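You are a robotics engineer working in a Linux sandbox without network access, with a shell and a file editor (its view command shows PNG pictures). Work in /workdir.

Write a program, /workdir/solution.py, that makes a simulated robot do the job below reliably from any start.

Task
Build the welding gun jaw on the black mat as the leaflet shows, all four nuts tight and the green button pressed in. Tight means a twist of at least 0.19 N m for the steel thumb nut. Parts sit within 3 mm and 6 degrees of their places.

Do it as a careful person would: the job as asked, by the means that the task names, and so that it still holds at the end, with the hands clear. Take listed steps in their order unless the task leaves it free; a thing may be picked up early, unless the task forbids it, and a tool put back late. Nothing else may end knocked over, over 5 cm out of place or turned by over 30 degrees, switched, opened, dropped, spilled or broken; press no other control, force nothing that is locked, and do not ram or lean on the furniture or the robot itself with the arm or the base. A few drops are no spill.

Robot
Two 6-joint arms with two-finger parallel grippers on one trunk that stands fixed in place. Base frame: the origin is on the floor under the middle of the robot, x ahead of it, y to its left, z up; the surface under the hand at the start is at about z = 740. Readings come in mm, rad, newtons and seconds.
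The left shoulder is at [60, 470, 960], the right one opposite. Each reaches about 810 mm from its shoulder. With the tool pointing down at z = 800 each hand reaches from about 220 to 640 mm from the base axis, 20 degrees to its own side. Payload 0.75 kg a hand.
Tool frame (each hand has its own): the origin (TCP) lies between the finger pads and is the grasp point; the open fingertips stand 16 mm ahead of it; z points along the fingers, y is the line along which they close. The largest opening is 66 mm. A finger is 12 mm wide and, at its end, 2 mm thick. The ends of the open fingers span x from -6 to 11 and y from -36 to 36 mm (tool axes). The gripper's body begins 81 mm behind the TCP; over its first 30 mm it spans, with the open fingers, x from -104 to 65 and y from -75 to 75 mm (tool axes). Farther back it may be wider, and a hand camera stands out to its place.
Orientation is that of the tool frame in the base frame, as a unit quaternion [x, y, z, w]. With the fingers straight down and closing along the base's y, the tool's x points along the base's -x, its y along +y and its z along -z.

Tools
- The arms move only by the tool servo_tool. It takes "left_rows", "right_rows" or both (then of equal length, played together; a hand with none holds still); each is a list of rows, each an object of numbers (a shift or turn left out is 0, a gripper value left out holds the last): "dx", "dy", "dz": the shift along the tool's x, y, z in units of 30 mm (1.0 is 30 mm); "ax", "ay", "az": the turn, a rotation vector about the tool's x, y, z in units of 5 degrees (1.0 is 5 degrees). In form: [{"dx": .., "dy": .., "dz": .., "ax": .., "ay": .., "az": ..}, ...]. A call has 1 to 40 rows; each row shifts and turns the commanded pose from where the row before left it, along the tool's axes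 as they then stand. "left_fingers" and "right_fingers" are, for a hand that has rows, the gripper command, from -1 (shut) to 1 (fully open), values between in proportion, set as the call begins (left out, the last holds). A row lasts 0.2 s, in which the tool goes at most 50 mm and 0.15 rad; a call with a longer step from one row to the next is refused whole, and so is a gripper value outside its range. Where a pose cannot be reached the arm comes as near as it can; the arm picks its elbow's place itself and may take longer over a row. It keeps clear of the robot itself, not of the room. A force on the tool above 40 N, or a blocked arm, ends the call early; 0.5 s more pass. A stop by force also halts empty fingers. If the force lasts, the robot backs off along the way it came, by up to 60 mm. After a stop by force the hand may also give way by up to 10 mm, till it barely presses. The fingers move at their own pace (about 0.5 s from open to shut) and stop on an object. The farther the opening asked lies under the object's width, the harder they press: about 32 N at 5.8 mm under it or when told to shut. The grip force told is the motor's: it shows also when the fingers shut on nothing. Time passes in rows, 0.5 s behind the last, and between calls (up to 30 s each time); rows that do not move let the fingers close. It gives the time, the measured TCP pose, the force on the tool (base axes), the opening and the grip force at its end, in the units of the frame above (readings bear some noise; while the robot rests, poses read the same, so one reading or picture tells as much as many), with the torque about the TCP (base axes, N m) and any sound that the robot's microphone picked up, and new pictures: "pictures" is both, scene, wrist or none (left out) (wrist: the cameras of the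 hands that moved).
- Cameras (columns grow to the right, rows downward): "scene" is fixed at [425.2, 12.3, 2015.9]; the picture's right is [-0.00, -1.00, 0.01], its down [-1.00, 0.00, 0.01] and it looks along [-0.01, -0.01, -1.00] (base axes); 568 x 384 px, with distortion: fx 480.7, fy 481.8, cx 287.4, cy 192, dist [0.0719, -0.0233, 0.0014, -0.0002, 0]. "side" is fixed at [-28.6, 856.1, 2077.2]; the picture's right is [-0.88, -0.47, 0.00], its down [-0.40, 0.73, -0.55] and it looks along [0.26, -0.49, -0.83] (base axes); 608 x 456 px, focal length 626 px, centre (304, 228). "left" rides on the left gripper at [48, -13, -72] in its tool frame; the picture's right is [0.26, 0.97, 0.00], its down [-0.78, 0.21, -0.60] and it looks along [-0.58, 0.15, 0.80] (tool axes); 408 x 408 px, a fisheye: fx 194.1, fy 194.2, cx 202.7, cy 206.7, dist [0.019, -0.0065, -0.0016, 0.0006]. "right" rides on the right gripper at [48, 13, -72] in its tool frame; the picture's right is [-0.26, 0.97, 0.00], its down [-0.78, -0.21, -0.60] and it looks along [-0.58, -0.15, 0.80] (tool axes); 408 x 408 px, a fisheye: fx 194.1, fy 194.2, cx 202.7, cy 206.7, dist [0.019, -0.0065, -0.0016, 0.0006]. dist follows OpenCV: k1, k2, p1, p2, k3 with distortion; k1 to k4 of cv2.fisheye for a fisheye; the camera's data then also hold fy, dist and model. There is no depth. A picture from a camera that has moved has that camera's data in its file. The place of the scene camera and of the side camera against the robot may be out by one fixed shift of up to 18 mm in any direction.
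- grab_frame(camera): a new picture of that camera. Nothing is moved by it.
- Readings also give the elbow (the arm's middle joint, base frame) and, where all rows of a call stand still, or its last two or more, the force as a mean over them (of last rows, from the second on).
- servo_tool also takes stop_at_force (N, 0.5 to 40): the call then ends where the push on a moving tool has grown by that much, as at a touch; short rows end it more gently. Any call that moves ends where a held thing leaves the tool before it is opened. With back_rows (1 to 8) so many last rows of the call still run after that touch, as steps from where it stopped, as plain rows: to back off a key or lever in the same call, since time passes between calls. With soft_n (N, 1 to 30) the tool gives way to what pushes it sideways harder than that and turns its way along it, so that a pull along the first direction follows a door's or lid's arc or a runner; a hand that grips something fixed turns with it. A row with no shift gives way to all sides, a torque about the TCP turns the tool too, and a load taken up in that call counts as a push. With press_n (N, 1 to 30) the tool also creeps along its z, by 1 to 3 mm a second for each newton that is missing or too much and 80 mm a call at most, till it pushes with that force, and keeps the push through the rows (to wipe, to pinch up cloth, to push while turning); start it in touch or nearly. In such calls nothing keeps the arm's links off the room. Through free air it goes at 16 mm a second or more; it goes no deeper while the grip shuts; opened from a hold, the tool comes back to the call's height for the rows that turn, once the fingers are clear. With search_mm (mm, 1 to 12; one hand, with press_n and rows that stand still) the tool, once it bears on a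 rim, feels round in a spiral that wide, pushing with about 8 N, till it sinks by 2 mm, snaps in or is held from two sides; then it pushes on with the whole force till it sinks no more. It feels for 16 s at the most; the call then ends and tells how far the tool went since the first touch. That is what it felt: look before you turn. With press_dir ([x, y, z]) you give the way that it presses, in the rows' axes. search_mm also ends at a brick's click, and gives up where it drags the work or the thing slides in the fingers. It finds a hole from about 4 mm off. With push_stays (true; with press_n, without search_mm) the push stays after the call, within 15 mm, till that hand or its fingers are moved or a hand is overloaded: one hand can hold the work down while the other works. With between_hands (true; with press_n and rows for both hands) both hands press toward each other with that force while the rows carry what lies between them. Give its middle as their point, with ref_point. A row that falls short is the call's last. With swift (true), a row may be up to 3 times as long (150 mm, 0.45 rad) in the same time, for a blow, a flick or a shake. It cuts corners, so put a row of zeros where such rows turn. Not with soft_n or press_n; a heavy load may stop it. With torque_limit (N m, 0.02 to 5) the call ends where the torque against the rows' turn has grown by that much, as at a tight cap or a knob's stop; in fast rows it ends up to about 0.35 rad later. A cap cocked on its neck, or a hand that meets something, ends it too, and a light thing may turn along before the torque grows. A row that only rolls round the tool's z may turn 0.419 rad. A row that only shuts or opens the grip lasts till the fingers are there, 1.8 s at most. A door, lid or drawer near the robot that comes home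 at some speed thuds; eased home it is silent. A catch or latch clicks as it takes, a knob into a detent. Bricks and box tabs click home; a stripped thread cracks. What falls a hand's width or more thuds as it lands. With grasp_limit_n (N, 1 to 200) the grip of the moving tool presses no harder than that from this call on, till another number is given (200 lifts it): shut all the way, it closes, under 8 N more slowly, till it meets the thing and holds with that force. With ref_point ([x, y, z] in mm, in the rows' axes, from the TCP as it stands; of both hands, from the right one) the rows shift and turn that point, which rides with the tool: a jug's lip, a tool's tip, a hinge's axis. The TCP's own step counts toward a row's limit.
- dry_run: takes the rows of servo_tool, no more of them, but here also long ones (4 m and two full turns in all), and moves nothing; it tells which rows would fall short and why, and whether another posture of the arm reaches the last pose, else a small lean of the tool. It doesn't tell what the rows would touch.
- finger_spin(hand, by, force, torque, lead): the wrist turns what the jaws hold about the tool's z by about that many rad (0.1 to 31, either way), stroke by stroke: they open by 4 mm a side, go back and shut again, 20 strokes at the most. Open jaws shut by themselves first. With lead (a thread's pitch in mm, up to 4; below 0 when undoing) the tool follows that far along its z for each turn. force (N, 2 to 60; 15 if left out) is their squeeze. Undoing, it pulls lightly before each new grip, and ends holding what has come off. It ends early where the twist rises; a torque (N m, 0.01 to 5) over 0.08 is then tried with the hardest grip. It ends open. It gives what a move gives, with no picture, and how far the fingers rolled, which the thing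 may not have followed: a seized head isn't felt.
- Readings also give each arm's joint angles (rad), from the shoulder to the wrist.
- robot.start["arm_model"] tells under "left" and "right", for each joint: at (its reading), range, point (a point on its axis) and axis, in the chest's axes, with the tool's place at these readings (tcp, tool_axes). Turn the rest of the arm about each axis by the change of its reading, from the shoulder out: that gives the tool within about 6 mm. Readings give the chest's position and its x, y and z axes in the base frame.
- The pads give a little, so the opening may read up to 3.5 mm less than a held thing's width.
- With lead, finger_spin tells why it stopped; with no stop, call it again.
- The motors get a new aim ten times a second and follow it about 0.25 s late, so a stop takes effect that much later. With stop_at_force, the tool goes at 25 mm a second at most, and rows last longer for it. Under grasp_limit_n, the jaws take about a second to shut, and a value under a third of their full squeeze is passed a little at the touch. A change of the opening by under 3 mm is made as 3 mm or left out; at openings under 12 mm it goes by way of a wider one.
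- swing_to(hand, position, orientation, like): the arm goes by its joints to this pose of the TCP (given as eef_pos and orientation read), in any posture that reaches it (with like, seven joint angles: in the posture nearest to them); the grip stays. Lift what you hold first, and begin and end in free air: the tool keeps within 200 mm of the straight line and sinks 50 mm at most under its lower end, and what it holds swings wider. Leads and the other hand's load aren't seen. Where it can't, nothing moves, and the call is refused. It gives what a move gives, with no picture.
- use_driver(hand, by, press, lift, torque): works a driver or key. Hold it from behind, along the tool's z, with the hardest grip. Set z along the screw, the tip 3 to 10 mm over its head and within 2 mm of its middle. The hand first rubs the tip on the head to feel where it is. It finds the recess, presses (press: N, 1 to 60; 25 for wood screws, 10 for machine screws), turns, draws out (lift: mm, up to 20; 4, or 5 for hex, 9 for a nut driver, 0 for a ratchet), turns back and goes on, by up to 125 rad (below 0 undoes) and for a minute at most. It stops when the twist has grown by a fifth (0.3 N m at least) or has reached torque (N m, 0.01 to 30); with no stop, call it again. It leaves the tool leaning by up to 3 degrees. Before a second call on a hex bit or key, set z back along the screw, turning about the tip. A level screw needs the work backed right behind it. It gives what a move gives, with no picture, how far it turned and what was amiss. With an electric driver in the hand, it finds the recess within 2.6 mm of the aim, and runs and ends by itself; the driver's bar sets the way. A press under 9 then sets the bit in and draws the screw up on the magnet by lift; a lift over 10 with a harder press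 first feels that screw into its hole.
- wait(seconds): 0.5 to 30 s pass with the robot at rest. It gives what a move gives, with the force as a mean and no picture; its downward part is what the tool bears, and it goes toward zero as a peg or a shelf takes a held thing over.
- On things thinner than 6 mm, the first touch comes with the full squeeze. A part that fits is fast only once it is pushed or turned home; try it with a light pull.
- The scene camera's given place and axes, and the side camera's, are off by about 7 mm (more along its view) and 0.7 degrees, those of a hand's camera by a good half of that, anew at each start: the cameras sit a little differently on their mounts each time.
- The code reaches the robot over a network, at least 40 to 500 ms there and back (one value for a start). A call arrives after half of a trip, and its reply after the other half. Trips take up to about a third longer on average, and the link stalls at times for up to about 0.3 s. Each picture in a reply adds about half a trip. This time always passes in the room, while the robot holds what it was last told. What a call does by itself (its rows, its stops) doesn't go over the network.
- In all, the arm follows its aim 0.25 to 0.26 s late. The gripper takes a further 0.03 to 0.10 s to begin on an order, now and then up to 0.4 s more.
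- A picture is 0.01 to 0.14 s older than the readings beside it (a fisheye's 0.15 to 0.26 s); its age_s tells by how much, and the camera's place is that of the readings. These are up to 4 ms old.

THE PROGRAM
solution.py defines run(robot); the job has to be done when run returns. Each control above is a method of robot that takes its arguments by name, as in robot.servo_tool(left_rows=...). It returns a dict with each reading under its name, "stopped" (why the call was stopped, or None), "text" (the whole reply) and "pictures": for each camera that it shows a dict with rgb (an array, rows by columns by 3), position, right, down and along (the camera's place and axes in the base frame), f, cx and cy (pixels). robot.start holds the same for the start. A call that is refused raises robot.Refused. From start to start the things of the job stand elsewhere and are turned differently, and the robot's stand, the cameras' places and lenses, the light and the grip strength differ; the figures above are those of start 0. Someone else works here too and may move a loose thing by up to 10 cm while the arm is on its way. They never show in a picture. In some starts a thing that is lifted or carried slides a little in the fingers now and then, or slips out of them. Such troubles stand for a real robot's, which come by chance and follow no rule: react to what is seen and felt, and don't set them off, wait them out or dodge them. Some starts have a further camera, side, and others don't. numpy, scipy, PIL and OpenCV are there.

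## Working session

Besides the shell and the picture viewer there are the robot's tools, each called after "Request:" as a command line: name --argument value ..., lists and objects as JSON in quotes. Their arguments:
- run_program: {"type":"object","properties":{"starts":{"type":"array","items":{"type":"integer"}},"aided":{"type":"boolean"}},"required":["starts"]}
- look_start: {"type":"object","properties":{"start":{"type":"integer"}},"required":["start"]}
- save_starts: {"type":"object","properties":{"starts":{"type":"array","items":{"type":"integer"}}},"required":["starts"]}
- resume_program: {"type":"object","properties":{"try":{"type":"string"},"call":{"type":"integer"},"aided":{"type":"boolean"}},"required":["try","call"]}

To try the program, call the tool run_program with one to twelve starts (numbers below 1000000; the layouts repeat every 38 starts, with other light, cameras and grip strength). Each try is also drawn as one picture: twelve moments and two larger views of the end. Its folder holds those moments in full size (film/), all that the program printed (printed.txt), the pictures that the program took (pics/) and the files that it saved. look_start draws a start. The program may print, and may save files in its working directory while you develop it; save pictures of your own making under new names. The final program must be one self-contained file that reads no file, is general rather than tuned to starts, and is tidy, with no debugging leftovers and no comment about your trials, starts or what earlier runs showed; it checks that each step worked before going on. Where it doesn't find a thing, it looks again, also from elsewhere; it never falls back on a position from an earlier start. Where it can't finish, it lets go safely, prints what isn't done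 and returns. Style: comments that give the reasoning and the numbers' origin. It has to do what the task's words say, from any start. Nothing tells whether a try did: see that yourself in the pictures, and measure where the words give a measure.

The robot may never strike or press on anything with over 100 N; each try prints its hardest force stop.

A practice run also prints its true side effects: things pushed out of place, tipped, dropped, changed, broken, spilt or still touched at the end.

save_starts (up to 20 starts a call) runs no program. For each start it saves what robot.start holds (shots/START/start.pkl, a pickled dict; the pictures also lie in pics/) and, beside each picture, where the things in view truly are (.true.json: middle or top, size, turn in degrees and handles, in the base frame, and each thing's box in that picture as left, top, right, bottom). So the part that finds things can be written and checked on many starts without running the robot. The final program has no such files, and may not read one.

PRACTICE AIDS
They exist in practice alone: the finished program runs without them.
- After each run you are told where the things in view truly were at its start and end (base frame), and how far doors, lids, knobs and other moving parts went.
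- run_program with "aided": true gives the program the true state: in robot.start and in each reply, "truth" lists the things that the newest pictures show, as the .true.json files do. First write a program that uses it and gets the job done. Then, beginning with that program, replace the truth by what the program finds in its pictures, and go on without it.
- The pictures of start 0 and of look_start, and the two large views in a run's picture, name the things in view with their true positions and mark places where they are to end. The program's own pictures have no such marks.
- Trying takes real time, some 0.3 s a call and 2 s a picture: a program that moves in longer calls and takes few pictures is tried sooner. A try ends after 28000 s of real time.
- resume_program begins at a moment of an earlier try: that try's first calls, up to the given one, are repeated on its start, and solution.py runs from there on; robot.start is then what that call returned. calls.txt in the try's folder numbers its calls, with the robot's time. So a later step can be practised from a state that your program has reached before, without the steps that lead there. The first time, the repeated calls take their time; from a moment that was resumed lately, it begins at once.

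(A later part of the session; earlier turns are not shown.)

Request:
run_program --starts '[213,220,192,198]'

```text
start 213: the program ran to its end; ended at 2789 s after 988 calls; force stops 0; side effects: none; picture: runs/059_start213/film.png
truly, at the start (base frame, mm): brown insulating strip middle [299.0, -389.0, 755.0], turned -93.0 degrees; white insulating sleeve middle [589.0, 432.0, 755.0], turned 21.0 degrees; white thrust washer middle [580.0, 337.0, 769.0], turned -90.0 degrees; brown insulating washer middle [580.0, 187.0, 768.0], turned -90.0 degrees; brown insulating strip middle [357.0, -392.0, 755.0], turned -93.0 degrees; white insulating sleeve middle [456.0, 142.0, 755.0], turned 67.0 degrees; white thrust washer middle [580.0, 262.0, 769.0], turned -90.0 degrees; brown insulating washer middle [525.0, 187.0, 768.0], turned -90.0 degrees; straight copper arm middle [276.0, -53.0, 749.0], turned -91.0 degrees; brass pivot bush middle [345.0, 131.0, 755.0], turned 121.0 degrees; hooked copper arm middle [311.0, 227.0, 749.0], turned 78.0 degrees; small air cylinder middle [422.0, -396.0, 754.0], turned -89.0 degrees; steel link pin middle [476.0, 414.0, 751.0], turned -17.0 degrees; black spacer middle [647.0, 363.0, 749.0], turned 168.0 degrees; blue handle plate middle [572.0, -391.0, 760.0], turned -119.0 degrees; green trigger button middle [678.0, 248.0, 749.0], turned -63.0 degrees
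truly, at the end (base frame, mm): brown insulating strip middle [456.0, 21.0, 778.0], turned -90.0 degrees; white insulating sleeve middle [455.0, -26.0, 766.0], turned -22.0 degrees; white thrust washer middle [506.0, -51.0, 778.0], turned -135.0 degrees; brown insulating washer middle [455.0, -26.0, 791.0], turned -165.0 degrees; brown insulating strip middle [456.0, 23.0, 754.0], turned 89.0 degrees; white thrust washer middle [505.0, -50.0, 754.0], turned -75.0 degrees; brown insulating washer middle [455.0, 69.0, 791.0], turned -136.0 degrees; straight copper arm middle [464.0, -58.0, 766.0], turned -90.0 degrees; brass pivot bush middle [505.0, -51.0, 766.0], turned 105.0 degrees; hooked copper arm middle [528.0, -89.0, 766.0], turned -90.0 degrees; small air cylinder middle [555.0, 13.0, 765.0], turned -90.0 degrees; steel link pin middle [555.0, -51.0, 769.0], turned -109.0 degrees; black spacer middle [555.0, 74.0, 772.0], turned 76.0 degrees; blue handle plate middle [507.0, 9.0, 801.0], turned -90.0 degrees; green trigger button middle [551.0, 20.0, 792.0], turned -94.0 degrees; steel thumb nut middle [455.0, 69.0, 802.0], turned 50.0 degrees
The jaw is built, its nuts are tight and the button is in.

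start 220: the program ran to its end; ended at 2259 s after 710 calls; force stops 0; side effects: none; picture: runs/059_start220/film.png
truly, at the start (base frame, mm): brown insulating strip middle [258.0, -408.0, 755.0], turned -86.0 degrees; white insulating sleeve middle [393.0, 368.0, 755.0], turned 25.0 degrees; white thrust washer middle [530.0, 287.0, 769.0], turned -90.0 degrees; brown insulating washer middle [530.0, 137.0, 768.0], turned -90.0 degrees; brown insulating strip middle [316.0, -403.0, 755.0], turned -86.0 degrees; white insulating sleeve middle [349.0, 248.0, 773.0], turned -135.0 degrees; white thrust washer middle [530.0, 212.0, 769.0], turned -90.0 degrees; brown insulating washer middle [475.0, 137.0, 768.0], turned -90.0 degrees; straight copper arm middle [257.0, -122.0, 749.0], turned -84.0 degrees; brass pivot bush middle [584.0, -53.0, 755.0], turned -87.0 degrees; hooked copper arm middle [269.0, 200.0, 749.0], turned -84.0 degrees; small air cylinder middle [402.0, -385.0, 754.0], turned -90.0 degrees; steel link pin middle [357.0, 380.0, 751.0], turned -56.0 degrees; black spacer middle [352.0, 309.0, 767.0], turned -135.0 degrees; blue handle plate middle [559.0, -453.0, 760.0], turned -15.0 degrees; green trigger button middle [585.0, 45.0, 749.0], turned -178.0 degrees
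truly, at the end (base frame, mm): brown insulating strip middle [405.0, -27.0, 778.0], turned 90.0 degrees; white insulating sleeve middle [404.0, -74.0, 766.0], turned 68.0 degrees; white thrust washer middle [455.0, -99.0, 778.0], turned 178.0 degrees; brown insulating washer middle [404.0, -75.0, 791.0], turned -136.0 degrees; brown insulating strip middle [403.0, -26.0, 754.0], turned -90.0 degrees; white insulating sleeve middle [404.0, 21.0, 766.0], turned -157.0 degrees; white thrust washer middle [454.0, -98.0, 754.0], turned 134.0 degrees; brown insulating washer middle [403.0, 20.0, 791.0], turned -1.0 degrees; straight copper arm middle [412.0, -107.0, 766.0], turned -90.0 degrees; brass pivot bush middle [455.0, -99.0, 766.0], turned -44.0 degrees; hooked copper arm middle [476.0, -138.0, 766.0], turned -91.0 degrees; small air cylinder middle [504.0, -36.0, 765.0], turned -90.0 degrees; steel link pin middle [505.0, -100.0, 769.0], turned -116.0 degrees; black spacer middle [504.0, 25.0, 772.0], turned 15.0 degrees; blue handle plate middle [456.0, -41.0, 801.0], turned -90.0 degrees; green trigger button middle [499.0, -29.0, 792.0], turned -148.0 degrees
The jaw is built, its nuts are tight and the button is in.

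start 192: the program ran to its end; ended at 2224 s after 752 calls; force stops 0; side effects: none; picture: runs/059_start192/film.png
truly, at the start (base frame, mm): brown insulating strip middle [264.0, -267.0, 755.0], turned -116.0 degrees; white insulating sleeve middle [610.0, 284.0, 755.0], turned 117.0 degrees; white thrust washer middle [530.0, 337.0, 769.0], turned -90.0 degrees; brown insulating washer middle [530.0, 187.0, 768.0], turned -90.0 degrees; brown insulating strip middle [317.0, -293.0, 755.0], turned -116.0 degrees; white insulating sleeve middle [488.0, 135.0, 746.0], turned 0.0 degrees; white thrust washer middle [530.0, 262.0, 769.0], turned -90.0 degrees; brown insulating washer middle [475.0, 187.0, 768.0], turned -90.0 degrees; straight copper arm middle [285.0, 26.0, 749.0], turned -85.0 degrees; brass pivot bush middle [415.0, 131.0, 755.0], turned -30.0 degrees; hooked copper arm middle [229.0, 360.0, 749.0], turned -96.0 degrees; small air cylinder middle [414.0, -380.0, 754.0], turned -101.0 degrees; steel link pin middle [611.0, 215.0, 751.0], turned 47.0 degrees; black spacer middle [582.0, 328.0, 749.0], turned 58.0 degrees; blue handle plate middle [535.0, -373.0, 760.0], turned -95.0 degrees; green trigger button middle [563.0, 82.0, 749.0], turned 14.0 degrees
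truly, at the end (base frame, mm): brown insulating strip middle [405.0, 23.0, 778.0], turned 90.0 degrees; white insulating sleeve middle [404.0, 70.0, 766.0], turned 68.0 degrees; white thrust washer middle [455.0, -50.0, 778.0], turned 29.0 degrees; brown insulating washer middle [404.0, -26.0, 791.0], turned -135.0 degrees; brown insulating strip middle [403.0, 23.0, 754.0], turned 90.0 degrees; white insulating sleeve middle [404.0, -25.0, 766.0], turned -22.0 degrees; white thrust washer middle [454.0, -49.0, 754.0], turned -166.0 degrees; brown insulating washer middle [403.0, 69.0, 791.0], turned -122.0 degrees; straight copper arm middle [411.0, -58.0, 766.0], turned -90.0 degrees; hooked copper arm middle [477.0, -88.0, 766.0], turned -90.0 degrees; small air cylinder middle [503.0, 14.0, 765.0], turned -90.0 degrees; steel link pin middle [504.0, -50.0, 769.0], turned 34.0 degrees; black spacer middle [504.0, 75.0, 772.0], turned -17.0 degrees; blue handle plate middle [455.0, 8.0, 801.0], turned -90.0 degrees; green trigger button middle [499.0, 20.0, 792.0], turned -28.0 degrees; steel thumb nut middle [503.0, 75.0, 797.0], turned 95.0 degrees
The jaw is built, its nuts are tight and the button is in.

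start 198: the program ran to its end; ended at 2287 s after 798 calls; force stops 0; side effects: none; picture: runs/059_start198/film.png
truly, at the start (base frame, mm): brown insulating strip middle [262.0, -240.0, 755.0], turned -100.0 degrees; white insulating sleeve middle [345.0, 139.0, 755.0], turned -148.0 degrees; white thrust washer middle [530.0, 387.0, 769.0], turned -90.0 degrees; brown insulating washer middle [530.0, 237.0, 768.0], turned -90.0 degrees; brown insulating strip middle [320.0, -250.0, 755.0], turned -100.0 degrees; white insulating sleeve middle [225.0, 384.0, 773.0], turned -166.0 degrees; white thrust washer middle [530.0, 312.0, 769.0], turned -90.0 degrees; brown insulating washer middle [475.0, 237.0, 768.0], turned -90.0 degrees; straight copper arm middle [293.0, -5.0, 749.0], turned -90.0 degrees; brass pivot bush middle [601.0, 296.0, 755.0], turned 29.0 degrees; hooked copper arm middle [257.0, 348.0, 749.0], turned -90.0 degrees; small air cylinder middle [383.0, -336.0, 754.0], turned -88.0 degrees; steel link pin middle [646.0, 418.0, 751.0], turned -162.0 degrees; black spacer middle [320.0, 173.0, 749.0], turned 72.0 degrees; blue handle plate middle [510.0, -342.0, 760.0], turned -74.0 degrees; green trigger button middle [283.0, 168.0, 749.0], turned 112.0 degrees
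truly, at the end (base frame, mm): brown insulating strip middle [405.0, 73.0, 778.0], turned 90.0 degrees; white insulating sleeve middle [404.0, 120.0, 766.0], turned -158.0 degrees; white thrust washer middle [454.0, 0.0, 778.0], turned -150.0 degrees; brown insulating washer middle [403.0, 25.0, 791.0], turned -121.0 degrees; brown insulating strip middle [404.0, 73.0, 754.0], turned 89.0 degrees; white insulating sleeve middle [404.0, 25.0, 766.0], turned -68.0 degrees; brown insulating washer middle [404.0, 120.0, 791.0], turned -106.0 degrees; straight copper arm middle [411.0, -7.0, 766.0], turned -91.0 degrees; hooked copper arm middle [475.0, -39.0, 766.0], turned -91.0 degrees; small air cylinder middle [504.0, 63.0, 765.0], turned -90.0 degrees; steel link pin middle [503.0, -1.0, 769.0], turned 76.0 degrees; black spacer middle [504.0, 125.0, 772.0], turned 38.0 degrees; blue handle plate middle [456.0, 58.0, 801.0], turned -90.0 degrees; green trigger button middle [500.0, 69.0, 792.0], turned -8.0 degrees; steel thumb nut middle [454.0, 0.0, 797.0], turned -54.0 degrees; steel thumb nut middle [504.0, 125.0, 797.0], turned -27.0 degrees
The jaw is built, its nuts are tight and the button is in.
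```

```bash
cd /workdir; for s in 213 220 192 198; do echo $s; cat runs/059_start$s/printed.txt; grep -c -i "left the tool" runs/059_start$s/calls.txt; done; cat src/*.py | cmp - solution.py && echo plain
```

```text
213
The jaw is built, its nuts are tight and the button is in.
0
220
The jaw is built, its nuts are tight and the button is in.
0
192
The jaw is built, its nuts are tight and the button is in.
0
198
The jaw is built, its nuts are tight and the button is in.
0
plain
```

View /workdir/runs/059_start220/film.png

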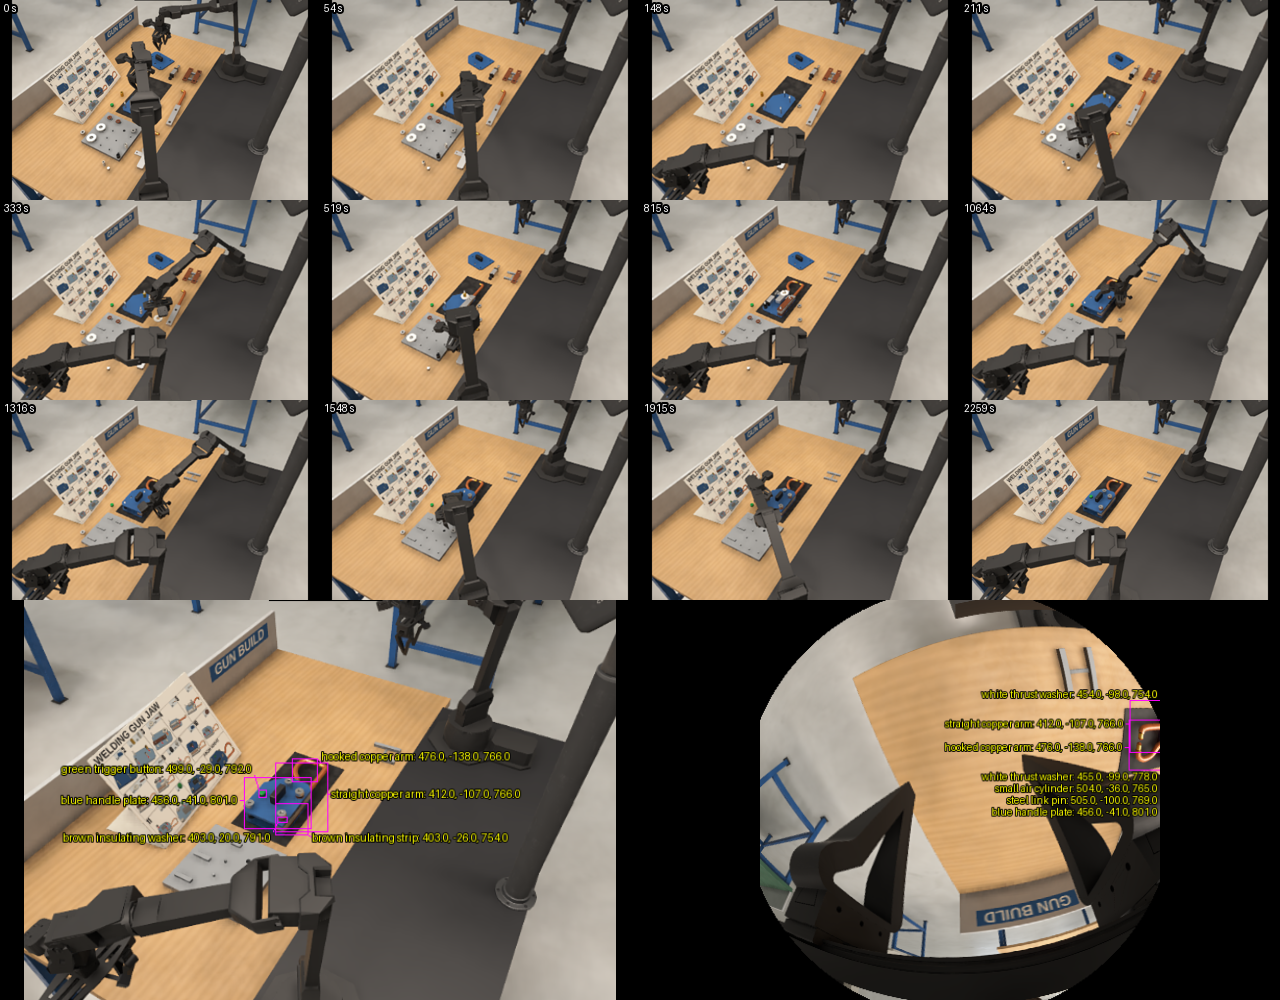

